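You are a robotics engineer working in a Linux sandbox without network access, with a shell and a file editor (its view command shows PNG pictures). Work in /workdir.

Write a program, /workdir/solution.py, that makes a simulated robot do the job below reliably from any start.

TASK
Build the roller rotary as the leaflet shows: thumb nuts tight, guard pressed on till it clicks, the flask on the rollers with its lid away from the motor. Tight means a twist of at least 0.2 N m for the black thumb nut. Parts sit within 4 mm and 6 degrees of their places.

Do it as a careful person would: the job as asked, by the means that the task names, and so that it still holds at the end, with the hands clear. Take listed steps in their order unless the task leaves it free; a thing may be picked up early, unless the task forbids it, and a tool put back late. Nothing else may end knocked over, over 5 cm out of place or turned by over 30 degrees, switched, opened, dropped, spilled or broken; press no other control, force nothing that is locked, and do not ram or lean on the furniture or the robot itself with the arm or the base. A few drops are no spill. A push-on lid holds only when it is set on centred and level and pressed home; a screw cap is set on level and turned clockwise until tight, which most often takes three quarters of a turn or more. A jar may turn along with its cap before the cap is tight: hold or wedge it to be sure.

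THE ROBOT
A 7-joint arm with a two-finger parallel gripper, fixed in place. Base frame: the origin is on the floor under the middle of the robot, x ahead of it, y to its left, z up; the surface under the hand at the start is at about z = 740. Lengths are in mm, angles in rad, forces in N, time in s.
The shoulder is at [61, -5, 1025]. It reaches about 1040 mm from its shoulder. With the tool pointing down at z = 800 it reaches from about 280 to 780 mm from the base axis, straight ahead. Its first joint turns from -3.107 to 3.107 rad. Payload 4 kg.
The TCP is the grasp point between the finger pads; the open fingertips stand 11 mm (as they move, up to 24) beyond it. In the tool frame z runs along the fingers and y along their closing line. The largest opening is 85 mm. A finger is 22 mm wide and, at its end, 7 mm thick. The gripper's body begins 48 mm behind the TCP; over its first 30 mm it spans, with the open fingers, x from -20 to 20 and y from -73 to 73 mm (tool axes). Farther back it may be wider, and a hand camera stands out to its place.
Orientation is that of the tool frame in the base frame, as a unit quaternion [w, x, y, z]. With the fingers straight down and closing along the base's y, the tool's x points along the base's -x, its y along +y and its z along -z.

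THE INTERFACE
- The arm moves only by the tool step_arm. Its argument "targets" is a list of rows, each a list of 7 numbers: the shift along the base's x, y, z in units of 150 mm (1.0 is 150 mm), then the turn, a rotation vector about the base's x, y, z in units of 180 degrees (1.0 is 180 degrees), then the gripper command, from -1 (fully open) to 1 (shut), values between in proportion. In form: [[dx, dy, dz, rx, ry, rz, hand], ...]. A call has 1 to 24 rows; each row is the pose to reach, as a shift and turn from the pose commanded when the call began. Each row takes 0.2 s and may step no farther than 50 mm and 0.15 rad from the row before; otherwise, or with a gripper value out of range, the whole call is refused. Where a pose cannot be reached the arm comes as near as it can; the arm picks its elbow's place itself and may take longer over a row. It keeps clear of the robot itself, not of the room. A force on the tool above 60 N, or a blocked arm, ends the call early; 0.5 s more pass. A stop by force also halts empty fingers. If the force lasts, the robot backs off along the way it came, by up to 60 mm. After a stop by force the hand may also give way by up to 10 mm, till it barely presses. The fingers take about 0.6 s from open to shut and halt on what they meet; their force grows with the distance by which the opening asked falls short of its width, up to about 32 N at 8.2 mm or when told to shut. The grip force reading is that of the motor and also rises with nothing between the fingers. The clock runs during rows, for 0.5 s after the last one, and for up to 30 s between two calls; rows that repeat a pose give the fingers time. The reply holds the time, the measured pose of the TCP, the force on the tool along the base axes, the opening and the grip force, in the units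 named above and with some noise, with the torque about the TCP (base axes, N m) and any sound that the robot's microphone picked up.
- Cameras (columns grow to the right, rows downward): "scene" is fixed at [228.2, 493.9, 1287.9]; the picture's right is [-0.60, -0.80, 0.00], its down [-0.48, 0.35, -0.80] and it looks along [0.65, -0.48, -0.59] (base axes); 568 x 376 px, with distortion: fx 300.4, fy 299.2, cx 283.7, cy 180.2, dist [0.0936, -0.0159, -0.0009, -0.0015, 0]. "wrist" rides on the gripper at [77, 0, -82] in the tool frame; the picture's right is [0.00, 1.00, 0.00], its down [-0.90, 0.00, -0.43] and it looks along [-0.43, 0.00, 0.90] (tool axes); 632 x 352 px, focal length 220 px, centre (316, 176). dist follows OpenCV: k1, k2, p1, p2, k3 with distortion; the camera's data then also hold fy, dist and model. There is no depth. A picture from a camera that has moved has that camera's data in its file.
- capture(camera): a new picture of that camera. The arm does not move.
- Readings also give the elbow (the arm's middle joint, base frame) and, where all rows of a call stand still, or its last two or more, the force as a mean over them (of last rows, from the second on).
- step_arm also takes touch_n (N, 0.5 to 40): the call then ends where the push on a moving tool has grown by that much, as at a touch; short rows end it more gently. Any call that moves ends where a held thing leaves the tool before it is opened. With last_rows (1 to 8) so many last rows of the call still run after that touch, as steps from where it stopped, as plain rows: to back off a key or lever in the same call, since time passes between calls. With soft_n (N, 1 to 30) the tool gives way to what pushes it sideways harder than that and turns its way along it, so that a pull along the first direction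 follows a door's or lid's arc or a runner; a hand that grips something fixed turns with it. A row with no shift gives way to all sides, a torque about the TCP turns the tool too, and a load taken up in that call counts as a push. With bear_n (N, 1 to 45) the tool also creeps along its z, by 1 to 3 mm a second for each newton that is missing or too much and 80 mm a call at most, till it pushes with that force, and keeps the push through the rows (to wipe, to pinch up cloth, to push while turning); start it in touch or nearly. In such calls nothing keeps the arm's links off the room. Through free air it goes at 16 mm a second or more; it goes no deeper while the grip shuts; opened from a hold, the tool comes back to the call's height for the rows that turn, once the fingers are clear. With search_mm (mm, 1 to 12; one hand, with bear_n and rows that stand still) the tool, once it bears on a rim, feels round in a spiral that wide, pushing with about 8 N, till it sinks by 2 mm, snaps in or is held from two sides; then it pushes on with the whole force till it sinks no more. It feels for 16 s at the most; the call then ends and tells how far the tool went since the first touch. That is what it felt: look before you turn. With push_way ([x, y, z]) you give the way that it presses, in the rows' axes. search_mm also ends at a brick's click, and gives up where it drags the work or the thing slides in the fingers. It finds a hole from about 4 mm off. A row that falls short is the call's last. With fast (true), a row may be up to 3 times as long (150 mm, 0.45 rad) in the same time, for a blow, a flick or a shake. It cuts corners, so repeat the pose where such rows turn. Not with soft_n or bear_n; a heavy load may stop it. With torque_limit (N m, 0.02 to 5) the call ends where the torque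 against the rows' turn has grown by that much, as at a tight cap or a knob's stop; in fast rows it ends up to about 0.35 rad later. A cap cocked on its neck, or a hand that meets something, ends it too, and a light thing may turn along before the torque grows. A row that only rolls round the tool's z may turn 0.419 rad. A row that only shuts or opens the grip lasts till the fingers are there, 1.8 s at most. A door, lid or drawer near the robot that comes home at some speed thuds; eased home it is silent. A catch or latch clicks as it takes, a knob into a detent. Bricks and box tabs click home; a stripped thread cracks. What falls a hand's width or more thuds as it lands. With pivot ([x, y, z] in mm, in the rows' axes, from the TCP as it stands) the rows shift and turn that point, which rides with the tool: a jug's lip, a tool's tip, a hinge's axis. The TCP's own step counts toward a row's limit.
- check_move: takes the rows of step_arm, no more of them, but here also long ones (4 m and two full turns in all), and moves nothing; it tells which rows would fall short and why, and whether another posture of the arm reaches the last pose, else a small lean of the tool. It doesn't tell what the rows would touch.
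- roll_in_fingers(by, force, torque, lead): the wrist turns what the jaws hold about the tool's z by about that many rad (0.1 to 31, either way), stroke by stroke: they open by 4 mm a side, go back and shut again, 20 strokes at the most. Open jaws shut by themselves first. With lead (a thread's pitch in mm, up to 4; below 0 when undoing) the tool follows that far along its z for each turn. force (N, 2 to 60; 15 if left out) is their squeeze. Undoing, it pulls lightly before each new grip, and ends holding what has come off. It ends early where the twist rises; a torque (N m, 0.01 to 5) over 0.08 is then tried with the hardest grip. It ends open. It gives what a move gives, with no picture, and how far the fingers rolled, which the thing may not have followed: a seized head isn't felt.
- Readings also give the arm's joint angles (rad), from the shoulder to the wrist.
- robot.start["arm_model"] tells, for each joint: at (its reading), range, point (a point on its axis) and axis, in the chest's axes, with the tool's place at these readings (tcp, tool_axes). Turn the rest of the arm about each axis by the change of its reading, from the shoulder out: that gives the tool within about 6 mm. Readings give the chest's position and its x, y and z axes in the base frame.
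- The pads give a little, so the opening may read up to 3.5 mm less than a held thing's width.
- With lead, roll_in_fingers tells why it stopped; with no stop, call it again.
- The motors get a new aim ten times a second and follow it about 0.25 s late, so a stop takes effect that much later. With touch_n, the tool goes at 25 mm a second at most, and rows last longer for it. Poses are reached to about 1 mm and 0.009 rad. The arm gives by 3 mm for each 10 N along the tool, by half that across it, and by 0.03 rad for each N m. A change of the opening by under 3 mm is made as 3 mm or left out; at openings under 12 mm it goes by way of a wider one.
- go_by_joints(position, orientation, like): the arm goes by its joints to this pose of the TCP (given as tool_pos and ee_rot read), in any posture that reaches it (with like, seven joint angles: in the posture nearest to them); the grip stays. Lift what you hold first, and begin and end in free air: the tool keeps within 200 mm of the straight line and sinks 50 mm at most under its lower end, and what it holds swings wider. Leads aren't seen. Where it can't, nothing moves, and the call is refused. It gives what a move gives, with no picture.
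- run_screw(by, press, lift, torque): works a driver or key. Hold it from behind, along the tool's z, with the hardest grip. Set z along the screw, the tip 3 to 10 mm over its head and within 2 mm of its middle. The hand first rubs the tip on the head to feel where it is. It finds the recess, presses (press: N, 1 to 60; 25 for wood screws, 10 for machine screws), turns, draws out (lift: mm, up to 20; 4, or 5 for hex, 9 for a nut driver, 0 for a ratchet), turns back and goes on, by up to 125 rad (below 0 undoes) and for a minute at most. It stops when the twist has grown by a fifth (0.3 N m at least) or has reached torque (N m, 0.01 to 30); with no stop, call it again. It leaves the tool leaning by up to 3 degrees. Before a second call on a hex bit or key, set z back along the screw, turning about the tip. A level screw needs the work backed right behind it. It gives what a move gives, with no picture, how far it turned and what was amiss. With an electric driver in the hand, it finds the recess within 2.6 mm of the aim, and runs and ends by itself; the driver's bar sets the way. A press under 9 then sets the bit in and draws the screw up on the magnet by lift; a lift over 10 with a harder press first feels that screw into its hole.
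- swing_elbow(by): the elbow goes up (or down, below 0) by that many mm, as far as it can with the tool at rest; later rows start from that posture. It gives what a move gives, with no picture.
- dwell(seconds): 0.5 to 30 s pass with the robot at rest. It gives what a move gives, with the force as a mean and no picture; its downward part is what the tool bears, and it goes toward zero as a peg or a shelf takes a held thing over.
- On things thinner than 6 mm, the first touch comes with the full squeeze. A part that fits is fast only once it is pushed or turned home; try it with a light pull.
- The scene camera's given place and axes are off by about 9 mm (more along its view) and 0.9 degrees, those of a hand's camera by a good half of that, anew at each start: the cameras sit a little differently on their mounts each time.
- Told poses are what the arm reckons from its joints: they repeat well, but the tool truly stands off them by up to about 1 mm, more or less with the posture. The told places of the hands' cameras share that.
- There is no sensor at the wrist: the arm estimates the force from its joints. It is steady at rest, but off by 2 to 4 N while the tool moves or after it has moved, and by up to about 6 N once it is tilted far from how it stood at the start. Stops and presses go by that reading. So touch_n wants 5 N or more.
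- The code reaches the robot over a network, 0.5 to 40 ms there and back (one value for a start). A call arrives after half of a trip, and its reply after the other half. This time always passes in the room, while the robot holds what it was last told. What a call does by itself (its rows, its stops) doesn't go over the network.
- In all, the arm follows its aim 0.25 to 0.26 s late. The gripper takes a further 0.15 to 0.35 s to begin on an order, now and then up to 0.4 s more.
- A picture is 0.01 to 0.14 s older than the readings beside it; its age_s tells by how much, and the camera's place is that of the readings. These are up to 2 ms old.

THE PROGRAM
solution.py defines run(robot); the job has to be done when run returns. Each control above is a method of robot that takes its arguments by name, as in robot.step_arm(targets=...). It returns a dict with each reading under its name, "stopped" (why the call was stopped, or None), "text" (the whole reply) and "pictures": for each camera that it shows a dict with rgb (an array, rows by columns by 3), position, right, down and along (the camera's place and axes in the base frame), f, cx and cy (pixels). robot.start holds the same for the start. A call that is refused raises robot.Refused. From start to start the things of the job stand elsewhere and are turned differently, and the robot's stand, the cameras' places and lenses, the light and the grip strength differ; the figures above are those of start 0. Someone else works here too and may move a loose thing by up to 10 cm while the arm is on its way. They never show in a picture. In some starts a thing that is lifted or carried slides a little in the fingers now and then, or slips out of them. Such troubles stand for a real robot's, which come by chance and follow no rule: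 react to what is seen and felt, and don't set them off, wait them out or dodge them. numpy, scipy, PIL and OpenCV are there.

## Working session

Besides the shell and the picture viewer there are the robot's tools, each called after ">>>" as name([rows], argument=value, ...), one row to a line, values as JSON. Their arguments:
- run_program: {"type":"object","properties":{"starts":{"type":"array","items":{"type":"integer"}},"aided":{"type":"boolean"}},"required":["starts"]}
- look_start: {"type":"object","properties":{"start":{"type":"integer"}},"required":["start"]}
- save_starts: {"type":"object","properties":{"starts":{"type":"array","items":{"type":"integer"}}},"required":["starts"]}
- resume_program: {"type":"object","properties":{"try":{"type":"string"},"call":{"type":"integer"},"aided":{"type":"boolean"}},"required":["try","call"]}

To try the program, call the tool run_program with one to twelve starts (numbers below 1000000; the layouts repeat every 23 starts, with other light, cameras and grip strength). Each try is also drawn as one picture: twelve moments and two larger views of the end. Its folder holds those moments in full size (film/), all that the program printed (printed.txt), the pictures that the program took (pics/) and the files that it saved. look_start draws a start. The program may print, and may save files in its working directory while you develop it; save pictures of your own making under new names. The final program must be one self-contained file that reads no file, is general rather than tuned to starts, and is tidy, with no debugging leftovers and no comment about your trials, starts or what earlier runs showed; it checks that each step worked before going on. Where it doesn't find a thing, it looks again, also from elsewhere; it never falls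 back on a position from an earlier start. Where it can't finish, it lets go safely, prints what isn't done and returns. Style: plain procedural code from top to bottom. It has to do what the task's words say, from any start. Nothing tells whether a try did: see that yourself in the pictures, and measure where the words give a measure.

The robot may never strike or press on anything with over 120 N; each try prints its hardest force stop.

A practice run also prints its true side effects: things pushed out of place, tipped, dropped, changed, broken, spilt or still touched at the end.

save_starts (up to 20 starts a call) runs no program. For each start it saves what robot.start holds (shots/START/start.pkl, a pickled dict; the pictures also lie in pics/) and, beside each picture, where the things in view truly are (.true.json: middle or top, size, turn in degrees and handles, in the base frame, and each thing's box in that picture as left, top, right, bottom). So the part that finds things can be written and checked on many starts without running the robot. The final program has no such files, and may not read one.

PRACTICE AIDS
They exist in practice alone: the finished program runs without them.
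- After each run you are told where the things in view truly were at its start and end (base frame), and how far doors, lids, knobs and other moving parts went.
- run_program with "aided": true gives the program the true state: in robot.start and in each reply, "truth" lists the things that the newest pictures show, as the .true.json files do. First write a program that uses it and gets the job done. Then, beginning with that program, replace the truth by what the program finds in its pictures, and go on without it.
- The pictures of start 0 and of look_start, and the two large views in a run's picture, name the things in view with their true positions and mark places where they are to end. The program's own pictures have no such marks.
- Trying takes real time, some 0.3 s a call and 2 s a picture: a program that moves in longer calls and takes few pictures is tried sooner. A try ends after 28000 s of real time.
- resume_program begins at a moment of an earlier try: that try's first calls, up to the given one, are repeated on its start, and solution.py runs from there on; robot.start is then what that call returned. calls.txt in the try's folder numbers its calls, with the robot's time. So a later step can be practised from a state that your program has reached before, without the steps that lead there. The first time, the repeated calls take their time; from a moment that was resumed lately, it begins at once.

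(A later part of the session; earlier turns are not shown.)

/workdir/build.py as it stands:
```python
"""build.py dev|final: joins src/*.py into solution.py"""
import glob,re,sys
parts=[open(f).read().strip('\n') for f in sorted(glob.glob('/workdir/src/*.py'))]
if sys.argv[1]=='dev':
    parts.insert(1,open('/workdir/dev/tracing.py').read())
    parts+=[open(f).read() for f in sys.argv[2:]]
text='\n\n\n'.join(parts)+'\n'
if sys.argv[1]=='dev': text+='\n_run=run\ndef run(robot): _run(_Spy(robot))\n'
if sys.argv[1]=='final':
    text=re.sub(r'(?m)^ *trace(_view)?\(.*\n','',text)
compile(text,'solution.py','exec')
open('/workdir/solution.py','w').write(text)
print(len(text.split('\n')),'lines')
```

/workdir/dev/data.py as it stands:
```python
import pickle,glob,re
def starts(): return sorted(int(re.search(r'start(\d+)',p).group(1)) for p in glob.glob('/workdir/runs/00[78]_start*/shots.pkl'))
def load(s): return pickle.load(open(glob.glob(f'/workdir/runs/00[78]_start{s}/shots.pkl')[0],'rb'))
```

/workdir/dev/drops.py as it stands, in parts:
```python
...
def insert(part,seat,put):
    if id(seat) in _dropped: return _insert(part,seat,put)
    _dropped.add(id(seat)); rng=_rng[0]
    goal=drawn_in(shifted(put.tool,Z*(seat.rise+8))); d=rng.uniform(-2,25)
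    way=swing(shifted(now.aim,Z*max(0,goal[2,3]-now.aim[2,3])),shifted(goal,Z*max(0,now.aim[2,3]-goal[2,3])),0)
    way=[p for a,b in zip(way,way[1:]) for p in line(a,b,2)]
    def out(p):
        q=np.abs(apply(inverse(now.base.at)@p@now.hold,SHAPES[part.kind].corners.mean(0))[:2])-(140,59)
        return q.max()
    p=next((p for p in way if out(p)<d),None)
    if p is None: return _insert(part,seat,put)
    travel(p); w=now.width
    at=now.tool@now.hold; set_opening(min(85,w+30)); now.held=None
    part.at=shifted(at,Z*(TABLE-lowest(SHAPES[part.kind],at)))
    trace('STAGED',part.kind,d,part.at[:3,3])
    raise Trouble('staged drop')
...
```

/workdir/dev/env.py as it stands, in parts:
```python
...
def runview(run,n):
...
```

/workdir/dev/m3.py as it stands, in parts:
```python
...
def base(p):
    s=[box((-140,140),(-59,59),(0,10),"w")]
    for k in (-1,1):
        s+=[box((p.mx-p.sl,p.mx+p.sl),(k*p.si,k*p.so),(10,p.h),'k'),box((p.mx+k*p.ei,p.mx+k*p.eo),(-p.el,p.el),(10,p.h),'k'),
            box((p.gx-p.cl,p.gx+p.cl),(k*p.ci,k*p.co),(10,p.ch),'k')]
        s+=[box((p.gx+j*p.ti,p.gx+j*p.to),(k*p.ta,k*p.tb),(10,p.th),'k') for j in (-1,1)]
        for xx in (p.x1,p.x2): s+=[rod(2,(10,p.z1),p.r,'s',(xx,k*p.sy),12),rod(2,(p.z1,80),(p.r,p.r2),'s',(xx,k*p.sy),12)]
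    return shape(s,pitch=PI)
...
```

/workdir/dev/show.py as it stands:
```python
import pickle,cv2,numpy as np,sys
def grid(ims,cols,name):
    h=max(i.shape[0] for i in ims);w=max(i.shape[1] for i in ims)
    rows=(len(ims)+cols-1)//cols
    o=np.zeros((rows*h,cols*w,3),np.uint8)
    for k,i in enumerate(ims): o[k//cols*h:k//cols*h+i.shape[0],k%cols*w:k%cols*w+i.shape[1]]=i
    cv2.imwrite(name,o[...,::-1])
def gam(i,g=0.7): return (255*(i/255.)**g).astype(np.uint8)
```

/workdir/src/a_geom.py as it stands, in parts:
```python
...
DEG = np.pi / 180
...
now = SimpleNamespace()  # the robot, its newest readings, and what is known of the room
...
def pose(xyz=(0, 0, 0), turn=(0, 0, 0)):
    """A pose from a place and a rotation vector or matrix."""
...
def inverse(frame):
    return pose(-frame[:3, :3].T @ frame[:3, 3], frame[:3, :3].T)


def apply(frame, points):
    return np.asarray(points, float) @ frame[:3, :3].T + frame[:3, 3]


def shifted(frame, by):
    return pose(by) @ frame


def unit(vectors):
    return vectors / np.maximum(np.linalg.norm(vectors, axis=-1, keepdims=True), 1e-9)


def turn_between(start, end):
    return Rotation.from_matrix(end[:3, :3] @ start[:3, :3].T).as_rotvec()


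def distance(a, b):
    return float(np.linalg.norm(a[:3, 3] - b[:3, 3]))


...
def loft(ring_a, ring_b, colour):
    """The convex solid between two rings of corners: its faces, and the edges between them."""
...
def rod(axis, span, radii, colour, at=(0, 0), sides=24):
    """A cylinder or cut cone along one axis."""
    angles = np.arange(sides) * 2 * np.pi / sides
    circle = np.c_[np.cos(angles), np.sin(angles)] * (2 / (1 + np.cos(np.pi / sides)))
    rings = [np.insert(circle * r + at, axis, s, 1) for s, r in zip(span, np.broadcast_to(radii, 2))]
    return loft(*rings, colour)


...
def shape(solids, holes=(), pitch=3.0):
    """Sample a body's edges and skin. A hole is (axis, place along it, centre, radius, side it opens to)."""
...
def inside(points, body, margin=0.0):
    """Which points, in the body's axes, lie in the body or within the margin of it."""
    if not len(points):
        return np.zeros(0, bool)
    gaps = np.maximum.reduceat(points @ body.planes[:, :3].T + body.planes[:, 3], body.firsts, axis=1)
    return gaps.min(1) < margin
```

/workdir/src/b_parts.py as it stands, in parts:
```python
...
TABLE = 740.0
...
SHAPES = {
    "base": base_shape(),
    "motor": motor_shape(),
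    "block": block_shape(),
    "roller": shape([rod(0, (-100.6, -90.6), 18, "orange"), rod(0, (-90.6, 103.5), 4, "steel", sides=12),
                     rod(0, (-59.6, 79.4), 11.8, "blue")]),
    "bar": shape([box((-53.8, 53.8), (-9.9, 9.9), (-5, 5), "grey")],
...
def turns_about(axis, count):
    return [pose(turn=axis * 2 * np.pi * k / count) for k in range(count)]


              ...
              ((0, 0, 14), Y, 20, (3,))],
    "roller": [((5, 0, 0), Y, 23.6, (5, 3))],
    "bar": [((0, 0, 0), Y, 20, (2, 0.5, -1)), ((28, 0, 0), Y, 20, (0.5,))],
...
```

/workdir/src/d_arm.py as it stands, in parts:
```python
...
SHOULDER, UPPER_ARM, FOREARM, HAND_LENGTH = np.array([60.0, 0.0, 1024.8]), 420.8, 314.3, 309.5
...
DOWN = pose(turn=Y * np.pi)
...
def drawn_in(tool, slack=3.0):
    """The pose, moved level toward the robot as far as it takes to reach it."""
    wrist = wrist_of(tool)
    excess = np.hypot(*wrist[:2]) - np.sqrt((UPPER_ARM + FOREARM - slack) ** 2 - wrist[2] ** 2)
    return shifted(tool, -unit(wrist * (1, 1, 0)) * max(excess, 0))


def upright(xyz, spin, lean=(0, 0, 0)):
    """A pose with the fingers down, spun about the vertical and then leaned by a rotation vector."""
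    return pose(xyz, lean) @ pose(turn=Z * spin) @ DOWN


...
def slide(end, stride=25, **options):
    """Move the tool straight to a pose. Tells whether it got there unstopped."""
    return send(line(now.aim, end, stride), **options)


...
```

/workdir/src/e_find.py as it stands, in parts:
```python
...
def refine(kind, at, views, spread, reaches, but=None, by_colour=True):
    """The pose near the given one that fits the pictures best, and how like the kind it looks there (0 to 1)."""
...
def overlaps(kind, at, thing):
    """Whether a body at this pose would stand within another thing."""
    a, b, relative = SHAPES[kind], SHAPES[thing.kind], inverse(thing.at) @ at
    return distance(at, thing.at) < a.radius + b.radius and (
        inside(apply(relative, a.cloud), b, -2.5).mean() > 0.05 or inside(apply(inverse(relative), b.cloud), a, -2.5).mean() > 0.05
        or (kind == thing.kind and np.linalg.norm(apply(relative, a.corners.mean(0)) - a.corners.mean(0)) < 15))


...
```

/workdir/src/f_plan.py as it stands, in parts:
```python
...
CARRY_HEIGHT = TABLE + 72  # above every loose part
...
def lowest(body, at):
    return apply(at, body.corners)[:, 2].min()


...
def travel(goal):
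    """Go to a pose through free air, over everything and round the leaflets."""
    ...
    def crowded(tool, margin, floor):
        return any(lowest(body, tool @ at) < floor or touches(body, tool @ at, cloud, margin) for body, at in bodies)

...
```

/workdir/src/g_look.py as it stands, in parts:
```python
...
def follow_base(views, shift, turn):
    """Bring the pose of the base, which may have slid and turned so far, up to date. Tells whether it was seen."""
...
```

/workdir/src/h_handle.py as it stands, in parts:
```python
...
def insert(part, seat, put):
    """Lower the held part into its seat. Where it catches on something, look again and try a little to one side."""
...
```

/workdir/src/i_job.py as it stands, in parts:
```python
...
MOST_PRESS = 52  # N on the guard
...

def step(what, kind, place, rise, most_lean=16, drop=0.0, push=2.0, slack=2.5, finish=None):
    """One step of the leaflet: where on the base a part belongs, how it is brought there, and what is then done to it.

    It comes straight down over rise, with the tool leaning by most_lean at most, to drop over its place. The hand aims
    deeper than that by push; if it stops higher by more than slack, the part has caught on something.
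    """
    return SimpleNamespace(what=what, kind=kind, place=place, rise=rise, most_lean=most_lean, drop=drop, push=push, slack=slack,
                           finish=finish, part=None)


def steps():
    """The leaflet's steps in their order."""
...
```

>>> resume_program(try="022_start161", call=46, aided=true)

```text
start 161: the program ran to its end; ended at 265 s after 89 calls; force stops 0; side effects: none; picture: runs/024_start161/film.png
truly, at the start (base frame, mm): rotary base middle [619.0, 123.0, 780.0], turned -93.0 degrees; drive motor middle [613.0, -324.0, 761.0], turned -94.0 degrees; bearing block middle [436.0, 124.0, 765.0], turned -175.0 degrees; keeper bar middle [482.0, -165.0, 745.0], turned 124.0 degrees; bearing block middle [366.0, -236.0, 765.0], turned -155.0 degrees; keeper bar middle [735.0, -75.0, 745.0], turned -93.0 degrees; blue roller middle [629.0, 408.0, 765.0], turned -90.0 degrees; blue roller middle [691.0, 408.0, 765.0], turned -90.0 degrees; steel flask middle [875.0, 396.0, 767.0], turned -127.0 degrees; black thumb nut middle [723.0, 163.0, 750.0], turned 65.0 degrees; black thumb nut middle [356.0, -55.0, 750.0], turned 136.0 degrees; black thumb nut middle [432.0, -9.0, 750.0], turned -34.0 degrees; black thumb nut middle [490.0, 193.0, 750.0], turned -140.0 degrees; wheel guard middle [642.0, -171.0, 751.0], turned 76.0 degrees; rotary leaflet middle [866.0, 104.0, 873.0], turned -90.0 degrees; brown gift box lid flap middle [623.0, -470.0, 741.0], turned to 0.0 degrees (shut 90.0, open 0.0)
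truly, at the end (base frame, mm): rotary base middle [619.0, 123.0, 780.0], turned -93.0 degrees; drive motor middle [625.0, 220.0, 773.0], turned -93.0 degrees; bearing block middle [436.0, 124.0, 765.0], turned -175.0 degrees; keeper bar middle [482.0, -165.0, 745.0], turned 124.0 degrees; bearing block middle [366.0, -236.0, 765.0], turned -155.0 degrees; keeper bar middle [735.0, -75.0, 745.0], turned -93.0 degrees; blue roller middle [629.0, 408.0, 765.0], turned -90.0 degrees; blue roller middle [691.0, 408.0, 765.0], turned -90.0 degrees; steel flask middle [875.0, 396.0, 767.0], turned -127.0 degrees; black thumb nut middle [723.0, 163.0, 750.0], turned 65.0 degrees; black thumb nut middle [356.0, -55.0, 750.0], turned 136.0 degrees; black thumb nut middle [432.0, -9.0, 750.0], turned -34.0 degrees; black thumb nut middle [490.0, 193.0, 750.0], turned -140.0 degrees; wheel guard middle [642.0, -171.0, 751.0], turned 76.0 degrees; roller rest middle [697.0, 406.0, 749.0], turned -90.0 degrees; rotary leaflet middle [866.0, 104.0, 873.0], turned -90.0 degrees
truly, parts that move: brown gift box lid flap turns from 90 (shut) to 0 (open) degrees: 0 at the start, 0 to 0 on the way, 0 at the end; brown gift box left lid wing turns from 90 (shut) to 0 (open) degrees: 0 at the start, 0 to 0 on the way, 0 at the end; brown gift box lid turns from 90 (shut) to 0 (open) degrees: 0 at the start, 0 to 0 on the way, 0 at the end
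Trouble with the motor in its pocket: the fingers can't get at the motor.
Trouble with the motor in its pocket: the motor lay where it could not be grasped.
```

>>> resume_program(try="022_start170", call=260, aided=true)

```text
start 170: the program ran to its end; ended at 679 s after 141 calls; force stops 0; side effects: none; picture: runs/025_start170/film.png
truly, at the start (base frame, mm): rotary base middle [564.0, 47.0, 780.0], turned -89.0 degrees; drive motor middle [543.0, -161.0, 761.0], turned -1.0 degrees; bearing block middle [685.0, -137.0, 765.0], turned -127.0 degrees; keeper bar middle [646.0, -233.0, 745.0], turned 6.0 degrees; bearing block middle [381.0, -172.0, 765.0], turned -96.0 degrees; keeper bar middle [673.0, -318.0, 745.0], turned -51.0 degrees; blue roller middle [354.0, 334.0, 755.0], turned -57.0 degrees; blue roller middle [607.0, 378.0, 765.0], turned -99.0 degrees; steel flask middle [688.0, 273.0, 767.0], turned 131.0 degrees; black thumb nut middle [688.0, 149.0, 750.0], turned -68.0 degrees; black thumb nut middle [403.0, -75.0, 750.0], turned -127.0 degrees; black thumb nut middle [736.0, 71.0, 750.0], turned 82.0 degrees; black thumb nut middle [430.0, 110.0, 750.0], turned -85.0 degrees; wheel guard middle [506.0, -308.0, 751.0], turned 81.0 degrees; brown gift box lid flap middle [623.0, -520.0, 741.0], turned to 0.0 degrees (shut 90.0, open 0.0)
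truly, at the end (base frame, mm): rotary base middle [564.0, 47.0, 780.0], turned -89.0 degrees; drive motor middle [563.0, 144.0, 773.0], turned -88.0 degrees; bearing block middle [563.0, 95.0, 777.0], turned -179.0 degrees; keeper bar middle [646.0, -233.0, 745.0], turned 6.0 degrees; bearing block middle [566.0, -70.0, 777.0], turned -179.0 degrees; keeper bar middle [673.0, -318.0, 745.0], turned -51.0 degrees; blue roller middle [354.0, 334.0, 755.0], turned -57.0 degrees; blue roller middle [543.0, 22.0, 793.0], turned -89.0 degrees; black thumb nut middle [688.0, 149.0, 750.0], turned -68.0 degrees; black thumb nut middle [403.0, -75.0, 750.0], turned -127.0 degrees; black thumb nut middle [736.0, 71.0, 750.0], turned 82.0 degrees; black thumb nut middle [430.0, 110.0, 750.0], turned -85.0 degrees; wheel guard middle [506.0, -308.0, 751.0], turned 81.0 degrees; rotary leaflet middle [873.0, 68.0, 873.0], turned -90.0 degrees; roller rest middle [612.0, 376.0, 749.0], turned -99.0 degrees
truly, parts that move: brown gift box lid flap turns from 90 (shut) to 0 (open) degrees: 0 at the start, 0 to 0 on the way, 0 at the end; brown gift box left lid wing turns from 90 (shut) to 0 (open) degrees: 0 at the start, 0 to 0 on the way, 0 at the end
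Trouble with a roller in its notches: the roller does not go into its seat.
Trouble with a roller in its notches: the roller does not go into its seat.
```

```bash
cd /workdir && for r in 023 024 025; do echo == $r; grep -v -e ' send ' -e ' travel ' -e ' view ' -e ' base \[' runs/${r}_*/log.txt | grep -v ' stock ' | cut -c1-135 | awk '!/ held |insert roller \([^0]|insert roller \(0[.,] ?[0-9.-]*[1-9]/' | head -30; done
```

```text
== 023
[704|444] admit bar [ 598. -243.  751.] 0.75
[714|452] drag [ 0.13  0.3  -2.  ] [-12.5  -21.65   0.  ] F[-2, 1, 7] w0.0 j[-0.1, 1.0, 0.3, 1.2, 0.0, 1.0, -0.2]  
[715|454] TROUBLE the bar lay where it could not be grasped
[730|462] admit bar [ 596. -250.  746.] 0.87
[730|463] route bar [ 595.51 -249.94  745.75] direct [array([145.7 ,  -0.01,  -0.01]), array([162.81,   0.  ,   0.  ])] 40 27
[737|466] follow bar [ 0.    0.43 -0.13] [ 0.01 -0.05  0.09] 0.88
[740|469] follow bar [ 0.27 -0.18 -0.38] [-0.   -0.04  0.14] 0.95
[748|477] insert bar (0, 0) short -0.12 [0.18 0.2 ] ('TRUE', [-1.6, -0.4, 31.0])
[751|480] seated bar [-0.02 -0.32  1.04] 1.23 0.33 ('TRUE', [0.3, 0.2, 0.0])
[751|480] TROUBLE the bar is not seen in its seat
[763|487] seated bar [ 0.81 -0.26  0.8 ] 0.23 0.62 ('TRUE', [0.3, 0.2, 0.0])
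== 024
[107|56] TROUBLE the fingers can't get at the motor
[150|98] admit motor [623.   7. 771.] 0.69
[183|119] drag [-0.09  0.06  0.72] [-43.3 -25.    0. ] F[-2, 3, 9] w0.0 j[0.1, 0.7, 0.4, 1.7, -0.8, 0.6, -0.3]  
[185|123] TROUBLE the motor lay where it could not be grasped
[231|166] admit motor [590. -39. 766.] 0.67
[231|166] route motor [589.72 -38.72 765.71] direct [array([-89.91,  10.13,  -1.43]), array([-93.31,  -9.98,   0.58])] 61.50 53.50
[250|174] follow motor [-0.74  0.37  0.26] [-0.04  0.06  0.79] 0.84
[253|176] follow motor [-0.04  0.6   0.44] [-0.25  0.06  0.82] 0.82
[262|186] insert motor (0, 0) short -0.57 [0.55 0.06] ('TRUE', [0.2, 1.9, 24.0])
[265|188] seated motor [-0.79  0.41 -0.12] 0.24 0.74 ('TRUE', [0.2, 0.9, 0.0])
== 025
[517|369] admit roller [528. 150. 796.] 0.76
[517|369] route roller [527.73 150.29 795.99] direct [array([-76.54,  -9.36, -16.59]), array([-89.05,  10.  ,   0.17])] 30.60 43.60
[535|379] follow roller [-0.07  0.06  0.85] [ 0.42  0.75 -0.09] 0.87
[538|381] follow roller [-0.43 -0.23  1.37] [-0.71 -0.33 -0.21] 0.89
[546|393] insert roller (0, 0) short 3.16 [ 0.34 -0.62] ('TRUE', [-0.5, -1.5, 28.0])
[564|425] TROUBLE the roller does not go into its seat
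[587|446] route roller [433.87 486.84 754.38] direct [array([-119.26,    2.18,   -1.22]), array([-89.08,   0.  ,  -0.  ])] 43.60 43.60
[596|451] follow roller [0.39 0.56 2.06] [-0.15  0.19  0.09] 0.82
[599|453] follow roller [-0.17 -0.56  0.42] [-1.11  0.56  0.03] 0.92
[609|465] insert roller (0, 0) short 2.71 [0.32 0.4 ] ('TRUE', [0.5, -0.5, 28.0])
[627|497] TROUBLE the roller does not go into its seat
[651|515] route roller [432.64 485.   755.13] direct [array([-119.08,    2.26,   -1.26]), array([-89.1,   0. ,  -0. ])] 43.60 43.60
[659|520] follow roller [0.43 0.12 1.47] [-0.1   0.5   0.01] 0.82
[662|522] follow roller [-0.39 -0.37  0.26] [-1.    0.43  0.07] 0.88
[672|534] insert roller (0, 0) short 9.08 [0.97 0.65] ('TRUE', [-0.5, 0.5, 29.0])
[679|543] seated roller [-0.11 -0.39  2.44] 1.23 0.78 ('TRUE', [-1.5, -0.4, -0.0])
```

```bash
cd /workdir && grep -e ' held ' -e 'insert' -e ' base \[' runs/025_*/log.txt | cut -c1-110 | sed -n '1,12p;37,50p'; for k in motor block roller bar nut guard flask; do echo $k $(grep -h "insert $k (0, 0)" runs/020_*/log.txt | sed 's/.*short //' | awk '{printf "%.1f\n",$1}' | sort -n | sed -n '1,3p;$p' | tr '\n' ' ') ... $(grep -h "insert $k (0, 0)" runs/020_*/log.txt | sed 's/.*short //' | awk '{printf "%.1f\n",$1}' | sort -n | tail -5 | tr '\n' ' '); done; grep -m3 -B3 'insert roller' runs/025_*/log.txt | grep send | cut -c1-170
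```

```text
[544|390] held 0.86 [0.26 0.11 0.03] [-0.02 -0.61  0.07]
[544|390] base [ 1.3  -0.56  0.18] -0.05 0.76
[546|393] insert roller (0, 0) short 3.16 [ 0.34 -0.62] ('TRUE', [-0.5, -1.5, 28.0])
[547|396] held 0.87 [-0.02  0.01  0.1 ] [-0.   -0.41  0.04]
[547|396] base [ 0.39 -0.12  0.49] -0.00 0.76
[549|399] insert roller (0.8, 0) short 2.76 [0.36 0.12] ('TRUE', [-0.5, 0.5, 27.0])
[550|401] held 0.89 [-0.   -0.02  0.03] [ 0.01 -0.36  0.  ]
[550|401] base [-0.5   0.25 -0.1 ] 0.01 0.81
[553|405] insert roller (-1.5, 0) short 3.03 [0.19 0.33] ('TRUE', [-0.5, 0.5, 27.0])
[554|407] held 0.87 [0.03 0.   0.05] [ 0.   -0.65  0.02]
[554|407] base [-0.01  0.08 -0.02] 0.00 0.81
[556|410] insert roller (2.2, 0) short 17.22 [ 0.96 -0.34] ('TRUE', [1.5, 0.5, 27.0])
[669|530] held 0.84 [-0.14  0.09 -0.23] [-0.01  0.06 -0.06]
[669|530] base [-0.01  0.11  0.22] -0.02 0.78
[672|534] insert roller (0, 0) short 9.08 [0.97 0.65] ('TRUE', [-0.5, 0.5, 29.0])
[672|535] held 0.87 [ 0.3  -0.    0.01] [-0.02  0.14 -0.16]
[672|535] base [-0.2   0.05  0.24] 0.02 0.78
[675|539] insert roller (0.8, 0) short 2.45 [-0.42  0.46] ('TRUE', [-1.5, -1.4, 28.0])
[679|543] base [0.03 0.13 0.44] 0.04 0.74
motor -0.4 -0.4 -0.3 0.7 ... 0.3 0.5 0.5 0.5 0.7
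block -0.7 -0.6 -0.5 67.1 ... 0.3 0.3 0.4 48.5 67.1
roller -1.9 -1.6 -0.8 2.5 ... 2.0 2.0 2.1 2.1 2.5
bar -0.8 -0.3 -0.2 0.9 ... 0.5 0.7 0.7 0.8 0.9
nut -1.3 -1.3 -1.1 0.1 ... -0.1 -0.1 -0.1 0.0 0.1
guard -1.9 -1.8 -1.6 3.1 ... -1.5 -1.4 -1.4 -1.2 3.1
flask -0.7 -0.7 -0.5 1.9 ... 0.6 0.8 1.2 1.9 1.9
[544|391] send 2 {} [ 0.54  0.08 -0.44] [-1.57 -6.1   2.22] F[0, 0, -1] w24.0 j[-0.3, 0.7, -0.4, 1.7, 0.1, 0.8, 1.6]  
[546|393] send 3 {'touch_n': 12} [ 0.34 -0.62  5.16] [-10.02  -5.9   -0.59] F[-2, 0, 9] w24.0 j[-0.3, 0.7, -0.4, 1.7, 0.1, 0.8, 1.6]  
[548|397] send 2 {} [-0.04 -0.08 -0.34] [-1.77 -1.65 -0.78] F[0, -2, 0] w24.0 j[-0.3, 0.7, -0.4, 1.7, 0.1, 0.8, 1.6]  
[549|399] send 3 {'touch_n': 12} [0.36 0.12 4.76] [-8.79 -3.12 -0.91] F[-1, 0, 9] w24.0 j[-0.3, 0.7, -0.4, 1.7, 0.1, 0.8, 1.6]  
[551|402] send 2 {} [-0.51 -0.17 -1.07] [ 3.5  -4.47 -1.29] F[0, -2, -2] w24.0 j[-0.3, 0.7, -0.4, 1.7, 0.0, 0.8, 1.6]  
[553|405] send 3 {'touch_n': 12} [0.19 0.33 5.03] [-2.25 -7.19 -2.99] F[0, -2, 2] w24.0 j[-0.3, 0.7, -0.4, 1.7, 0.1, 0.8, 1.6] stopped in row 3: the force on the tool cha
```

```bash
cd /workdir && cat > dev/q.py <<'E'
from env import *
import re
cases=[]
for d in sorted(glob.glob('/workdir/runs/020_*')):
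    n=None;k=0
    for l in open(d+'/log.txt'):
        if ' view ' in l: n=int(l.split()[2])
        if 'seated roller' in l and k<2: cases.append((d.split('/')[-1],n,k)); k+=1
for r in (11.8,12.0,12.2):
    SHAPES['roller']=shape([rod(0, (-100.6, -90.6), 18, "orange"), rod(0, (-90.6, 103.5), 4, "steel", sides=12), rod(0, (-59.6, 79.4), r, "blue")])
    out=[]
    for run,n,k in cases:
        v=runview(run,n); seat=steps()[3+k]; p=min([t for t in now.things if t.kind=='roller'],key=lambda t:distance(t.at,now.base.at@seat.place))
        follow_base([v],24,6); goal=now.base.at@seat.place
        at,l=refine('roller',goal,[v],[2,2,2,.03,.03,.03],(6,4,3,2,2),p); out.append(np.r_[(inverse(goal)@at)[:3,3],l])
    print(r,np.mean(out,0),np.std(out,0))
E
cd dev && python q.py
```

```text
11.8 [-0.5   0.4   0.82  0.73] [1.   0.53 0.73 0.05]
12.0 [-0.49  0.4   0.04  0.73] [1.08 0.52 0.76 0.05]
12.2 [-0.56  0.41 -0.55  0.72] [1.09 0.52 0.83 0.04]
```

```bash
cd /workdir && python - <<'E'
def sub(f,a,b):
    s=open(f).read(); assert s.count(a)==1,(f,a,s.count(a)); open(f,'w').write(s.replace(a,b))
sub('src/b_parts.py','(-59.6, 79.4), 11.8,','(-59.6, 79.4), 12,')
sub('src/b_parts.py','Y, 23.6,','Y, 24,')
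sub('src/i_job.py','push=2.0, slack=2.5','push=2.0, slack=4.0')
E
python build.py final; awk 'length>125{print FILENAME":"FNR": "length": "$0}' src/*.py | grep -v 'trace('
```

```text
1576 lines
src/a_geom.py:84: 126:     return loft(np.insert(np.array(outline, float), axis, low, 1), np.insert(np.array(outline, float), axis, high, 1), colour)
src/b_parts.py:66: 135:     "nut": shape([rod(2, (0, 8.8), 8, "dark"), rod(2, (8.8, 20.3), 13, "dark")], [(2, 20.5, (0, 0), 3.9, 1), (2, 0, (0, 0), 3.9, -1)]),
src/b_parts.py:69: 127:     "flask": shape([rod(0, (-54, -51), (24, 27), "steel"), rod(0, (-51, 27), 27, "steel"), rod(0, (27, 35), (27, 22), "steel"),
src/b_parts.py:115: 127:     "block": [((0, 0, 40), Y, 20, (5, 1)), ((0, 0, 25), Z, 50, (5, 1)), ((35, 0, 25), Z, 50, (3,)), ((35, 0, 30), Y, 20, (5,)),
src/c_vision.py:113: 130:     now.mount = pose(np.mean(now.mounts, axis=0)[:3, 3], Rotation.from_matrix(np.array(now.mounts)[:, :3, :3]).mean().as_matrix())
src/d_arm.py:20: 133:     ahead, left, up = c * tools[..., 0, :3] + s * tools[..., 1, :3], c * tools[..., 1, :3] - s * tools[..., 0, :3], tools[..., 2, :3]
src/e_find.py:5: 131: LEAST_LIKENESS = dict(base=0.6, leaflet=0.5, rest=0.4, motor=0.45, block=0.55, roller=0.45, bar=0.5, nut=0.6, guard=0.5, flask=0.5)
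src/e_find.py:153: 131:         inside(apply(relative, a.cloud), b, -2.5).mean() > 0.05 or inside(apply(inverse(relative), b.cloud), a, -2.5).mean() > 0.05
src/e_find.py:189: 126:     return not any(overlaps(kind, at, t) for t in now.things if (kind == "rest") == (t.kind == "rest") or t.kind == "leaflet")
src/e_find.py:236: 128:             fits += [calibrate(one_way + other_way, shifted(a, error) @ turn, (8, 6, 4, 3, 2, 2)) for turn in turns_about(Z, 2)]
src/f_plan.py:38: 131:     return SimpleNamespace(**{name: np.array(column) for name, column in zip(("tools", "widths", "points", "costs"), zip(*found))})
src/f_plan.py:57: 126:     awkward = lean + lean ** 2 + 0.01 * angles[:, 6] + 0.05 * angles[:, 4] + 0.3 * np.maximum(0, bend - 1.5) + 0.004 * stretch
src/f_plan.py:79: 127:     """The best pose of the tool for a grasp at a place with the hand clear of all else, and the opening to come or leave with.
src/f_plan.py:110: 131:     """The best free patches of the table for a thing of this radius: one nearer to the robot and one farther, the better first."""
src/f_plan.py:113: 128:     worth = np.minimum(room, 70) + 5 * np.minimum(room - 10, 0) - 0.1 * np.linalg.norm(spots - (540, now.base.at[1, 3]), axis=1)
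src/f_plan.py:135: 132:     leans = [pose(tip, np.cross(unit((tip - SHOULDER) * (1, 1, 0)), Z) * lean) @ pose(-tip) for lean in np.arange(0, 4, 0.25) * DEG]
src/f_plan.py:209: 130:         if (posture(np.array(up + across + down))[:, 5].max() < bend and not any(crowded(p, 10, CARRY_HEIGHT - 8) for p in across)
src/h_handle.py:209: 130:     tools = np.array([pose((*spot, TABLE + 60), Z * turn) @ upright((0, 0, 0), spin, lean) for turn in np.arange(12) * np.pi / 6])
src/i_job.py:15: 128:     return SimpleNamespace(what=what, kind=kind, place=place, rise=rise, most_lean=most_lean, drop=drop, push=push, slack=slack,
src/i_job.py:105: 127:         tool = min((roof @ turn @ DOWN for turn in turns_about(Z, 4)), key=lambda t: np.linalg.norm(turn_between(now.tool, t)))
src/i_job.py:108: 126:         while "snap" not in now.heard and np.linalg.norm(now.reply["force"]) < MOST_PRESS and now.aim[2, 3] > tool[2, 3] - 36:
```

```bash
cd /workdir && python - <<'E'
def sub(f,a,b):
    s=open('src/'+f).read(); assert s.count(a)==1,(f,a,s.count(a)); open('src/'+f,'w').write(s.replace(a,b))
sub('a_geom.py','''    return loft(np.insert(np.array(outline, float), axis, low, 1), np.insert(np.array(outline, float), axis, high, 1), colour)''',
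'''    return loft(*(np.insert(np.array(outline, float), axis, level, 1) for level in (low, high)), colour)''')
sub('b_parts.py','''13, "dark")], [(2, 20.5''','''13, "dark")],
                 [(2, 20.5''')
sub('b_parts.py','''27, "steel"), rod(0, (27, 35), (27, 22), "steel"),
                    rod(0, (35, 39), (22, 14), "steel"), rod(0, (39, 54), 14, "dark")]),''','''27, "steel"),
                    rod(0, (27, 35), (27, 22), "steel"), rod(0, (35, 39), (22, 14), "steel"),
                    rod(0, (39, 54), 14, "dark")]),''')
sub('b_parts.py','''(3,)), ((35, 0, 30), Y, 20, (5,)),
              ((0, 0, 14)''','''(3,)),
              ((35, 0, 30), Y, 20, (5,)), ((0, 0, 14)''')
sub('c_vision.py','''    now.mount = pose(np.mean(now.mounts, axis=0)[:3, 3], Rotation.from_matrix(np.array(now.mounts)[:, :3, :3]).mean().as_matrix())''',
'''    mounts = np.array(now.mounts)
    now.mount = pose(mounts[:, :3, 3].mean(0), Rotation.from_matrix(mounts[:, :3, :3]).mean().as_matrix())''')
sub('d_arm.py','''    ahead, left, up = c * tools[..., 0, :3] + s * tools[..., 1, :3], c * tools[..., 1, :3] - s * tools[..., 0, :3], tools[..., 2, :3]
''','''    x, y, up = (tools[..., k, :3] for k in range(3))
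    ahead, left = c * x + s * y, c * y - s * x
''')
sub('e_find.py','''block=0.55, roller=0.45, bar''','''block=0.55, roller=0.45,
                      bar''')
sub('e_find.py','''    return distance(at, thing.at) < a.radius + b.radius and (
        inside(apply(relative, a.cloud), b, -2.5).mean() > 0.05 or inside(apply(inverse(relative), b.cloud), a, -2.5).mean() > 0.05
        or (kind == thing.kind and np.linalg.norm(apply(relative, a.corners.mean(0)) - a.corners.mean(0)) < 15))''',
'''    return distance(at, thing.at) < a.radius + b.radius and (
        inside(apply(relative, a.cloud), b, -2.5).mean() > 0.05 or
        inside(apply(inverse(relative), b.cloud), a, -2.5).mean() > 0.05 or
        (kind == thing.kind and np.linalg.norm(apply(relative, a.corners.mean(0)) - a.corners.mean(0)) < 15))''')
sub('e_find.py','''    return not any(overlaps(kind, at, t) for t in now.things if (kind == "rest") == (t.kind == "rest") or t.kind == "leaflet")''',
'''    """Whether there is room for a thing at this pose; parts may lie on the rollers' rest."""
    rivals = [t for t in now.things if (kind == "rest") == (t.kind == "rest") or t.kind == "leaflet"]
    return not any(overlaps(kind, at, t) for t in rivals)''')
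sub('e_find.py','''(8, 6, 4, 3, 2, 2)) for turn in turns_about(Z, 2)]''','''(8, 6, 4, 3, 2, 2))
                     for turn in turns_about(Z, 2)]''')
sub('f_plan.py','''    return SimpleNamespace(**{name: np.array(column) for name, column in zip(("tools", "widths", "points", "costs"), zip(*found))})''',
'''    tools, widths, points, costs = map(np.array, zip(*found))
    return SimpleNamespace(tools=tools, widths=widths, points=points, costs=costs)''')
sub('f_plan.py','''    awkward = lean + lean ** 2 + 0.01 * angles[:, 6] + 0.05 * angles[:, 4] + 0.3 * np.maximum(0, bend - 1.5) + 0.004 * stretch''',
'''    joints = 0.01 * angles[:, 6] + 0.05 * angles[:, 4] + 0.3 * np.maximum(0, bend - 1.5)
    awkward = lean + lean ** 2 + joints + 0.004 * stretch''')
sub('f_plan.py','''with the hand clear of all else, and the opening to come or leave with.''','''with the hand clear of all else, and the opening it needs.''')
sub('f_plan.py','''The best free patches of the table for a thing of this radius: one nearer to the robot and one farther, the better first.''','''Two free patches of the table for a thing of this radius, one near the robot and one far, the better first.''')
sub('f_plan.py','''    worth = np.minimum(room, 70) + 5 * np.minimum(room - 10, 0) - 0.1 * np.linalg.norm(spots - (540, now.base.at[1, 3]), axis=1)''',
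'''    detour = np.linalg.norm(spots - (540, now.base.at[1, 3]), axis=1)
    worth = np.minimum(room, 70) + 5 * np.minimum(room - 10, 0) - 0.1 * detour''')
sub('f_plan.py','''    leans = [pose(tip, np.cross(unit((tip - SHOULDER) * (1, 1, 0)), Z) * lean) @ pose(-tip) for lean in np.arange(0, 4, 0.25) * DEG]''',
'''    axis = np.cross(unit((tip - SHOULDER) * (1, 1, 0)), Z)
    leans = [pose(tip, axis * lean) @ pose(-tip) for lean in np.arange(0, 4, 0.25) * DEG]''')
sub('f_plan.py','''< bend and not any(crowded(p, 10, CARRY_HEIGHT - 8) for p in across)
                and not any(crowded(p, 0, TABLE) for p in up + down)):''','''< bend and
                not any(crowded(p, 10, CARRY_HEIGHT - 8) for p in across) and
                not any(crowded(p, 0, TABLE) for p in up + down)):''')
sub('h_handle.py','''    tools = np.array([pose((*spot, TABLE + 60), Z * turn) @ upright((0, 0, 0), spin, lean) for turn in np.arange(12) * np.pi / 6])''',
'''    tools = pose((*spot, TABLE + 60)) @ np.array(turns_about(Z, 12)) @ upright((0, 0, 0), spin, lean)''')
sub('i_job.py','''drop=drop, push=push, slack=slack,
                           finish''','''drop=drop, push=push,
                           slack=slack, finish''')
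sub('i_job.py','''        tool = min((roof @ turn @ DOWN for turn in turns_about(Z, 4)), key=lambda t: np.linalg.norm(turn_between(now.tool, t)))''',
'''        tools = [roof @ turn @ DOWN for turn in turns_about(Z, 4)]
        tool = min(tools, key=lambda t: np.linalg.norm(turn_between(now.tool, t)))''')
sub('i_job.py','''        while "snap" not in now.heard and np.linalg.norm(now.reply["force"]) < MOST_PRESS and now.aim[2, 3] > tool[2, 3] - 36:
            if not slide(shifted(now.aim, -2 * Z)):''','''        while "snap" not in now.heard and np.linalg.norm(now.reply["force"]) < MOST_PRESS:
            if now.aim[2, 3] < tool[2, 3] - 36 or not slide(shifted(now.aim, -2 * Z)):''')
s=open('dev/drops.py').read()
s=s.replace("    travel(p); w=now.width\n","    p=shifted(p,Z*max(0,828-lowest(SHAPES[part.kind],p@now.hold)))\n    travel(drawn_in(p)); w=now.width\n").replace('rng.uniform(-2,25)','rng.uniform(0,45)')
open('dev/drops.py','w').write(s)
E
python build.py dev dev/drops.py && python dev/lint.py
```

```text
1684 lines
unused globals []
unused in tighten {'seat'}
longest line 182 over 130: [189, 193, 196, 202, 1429]
```

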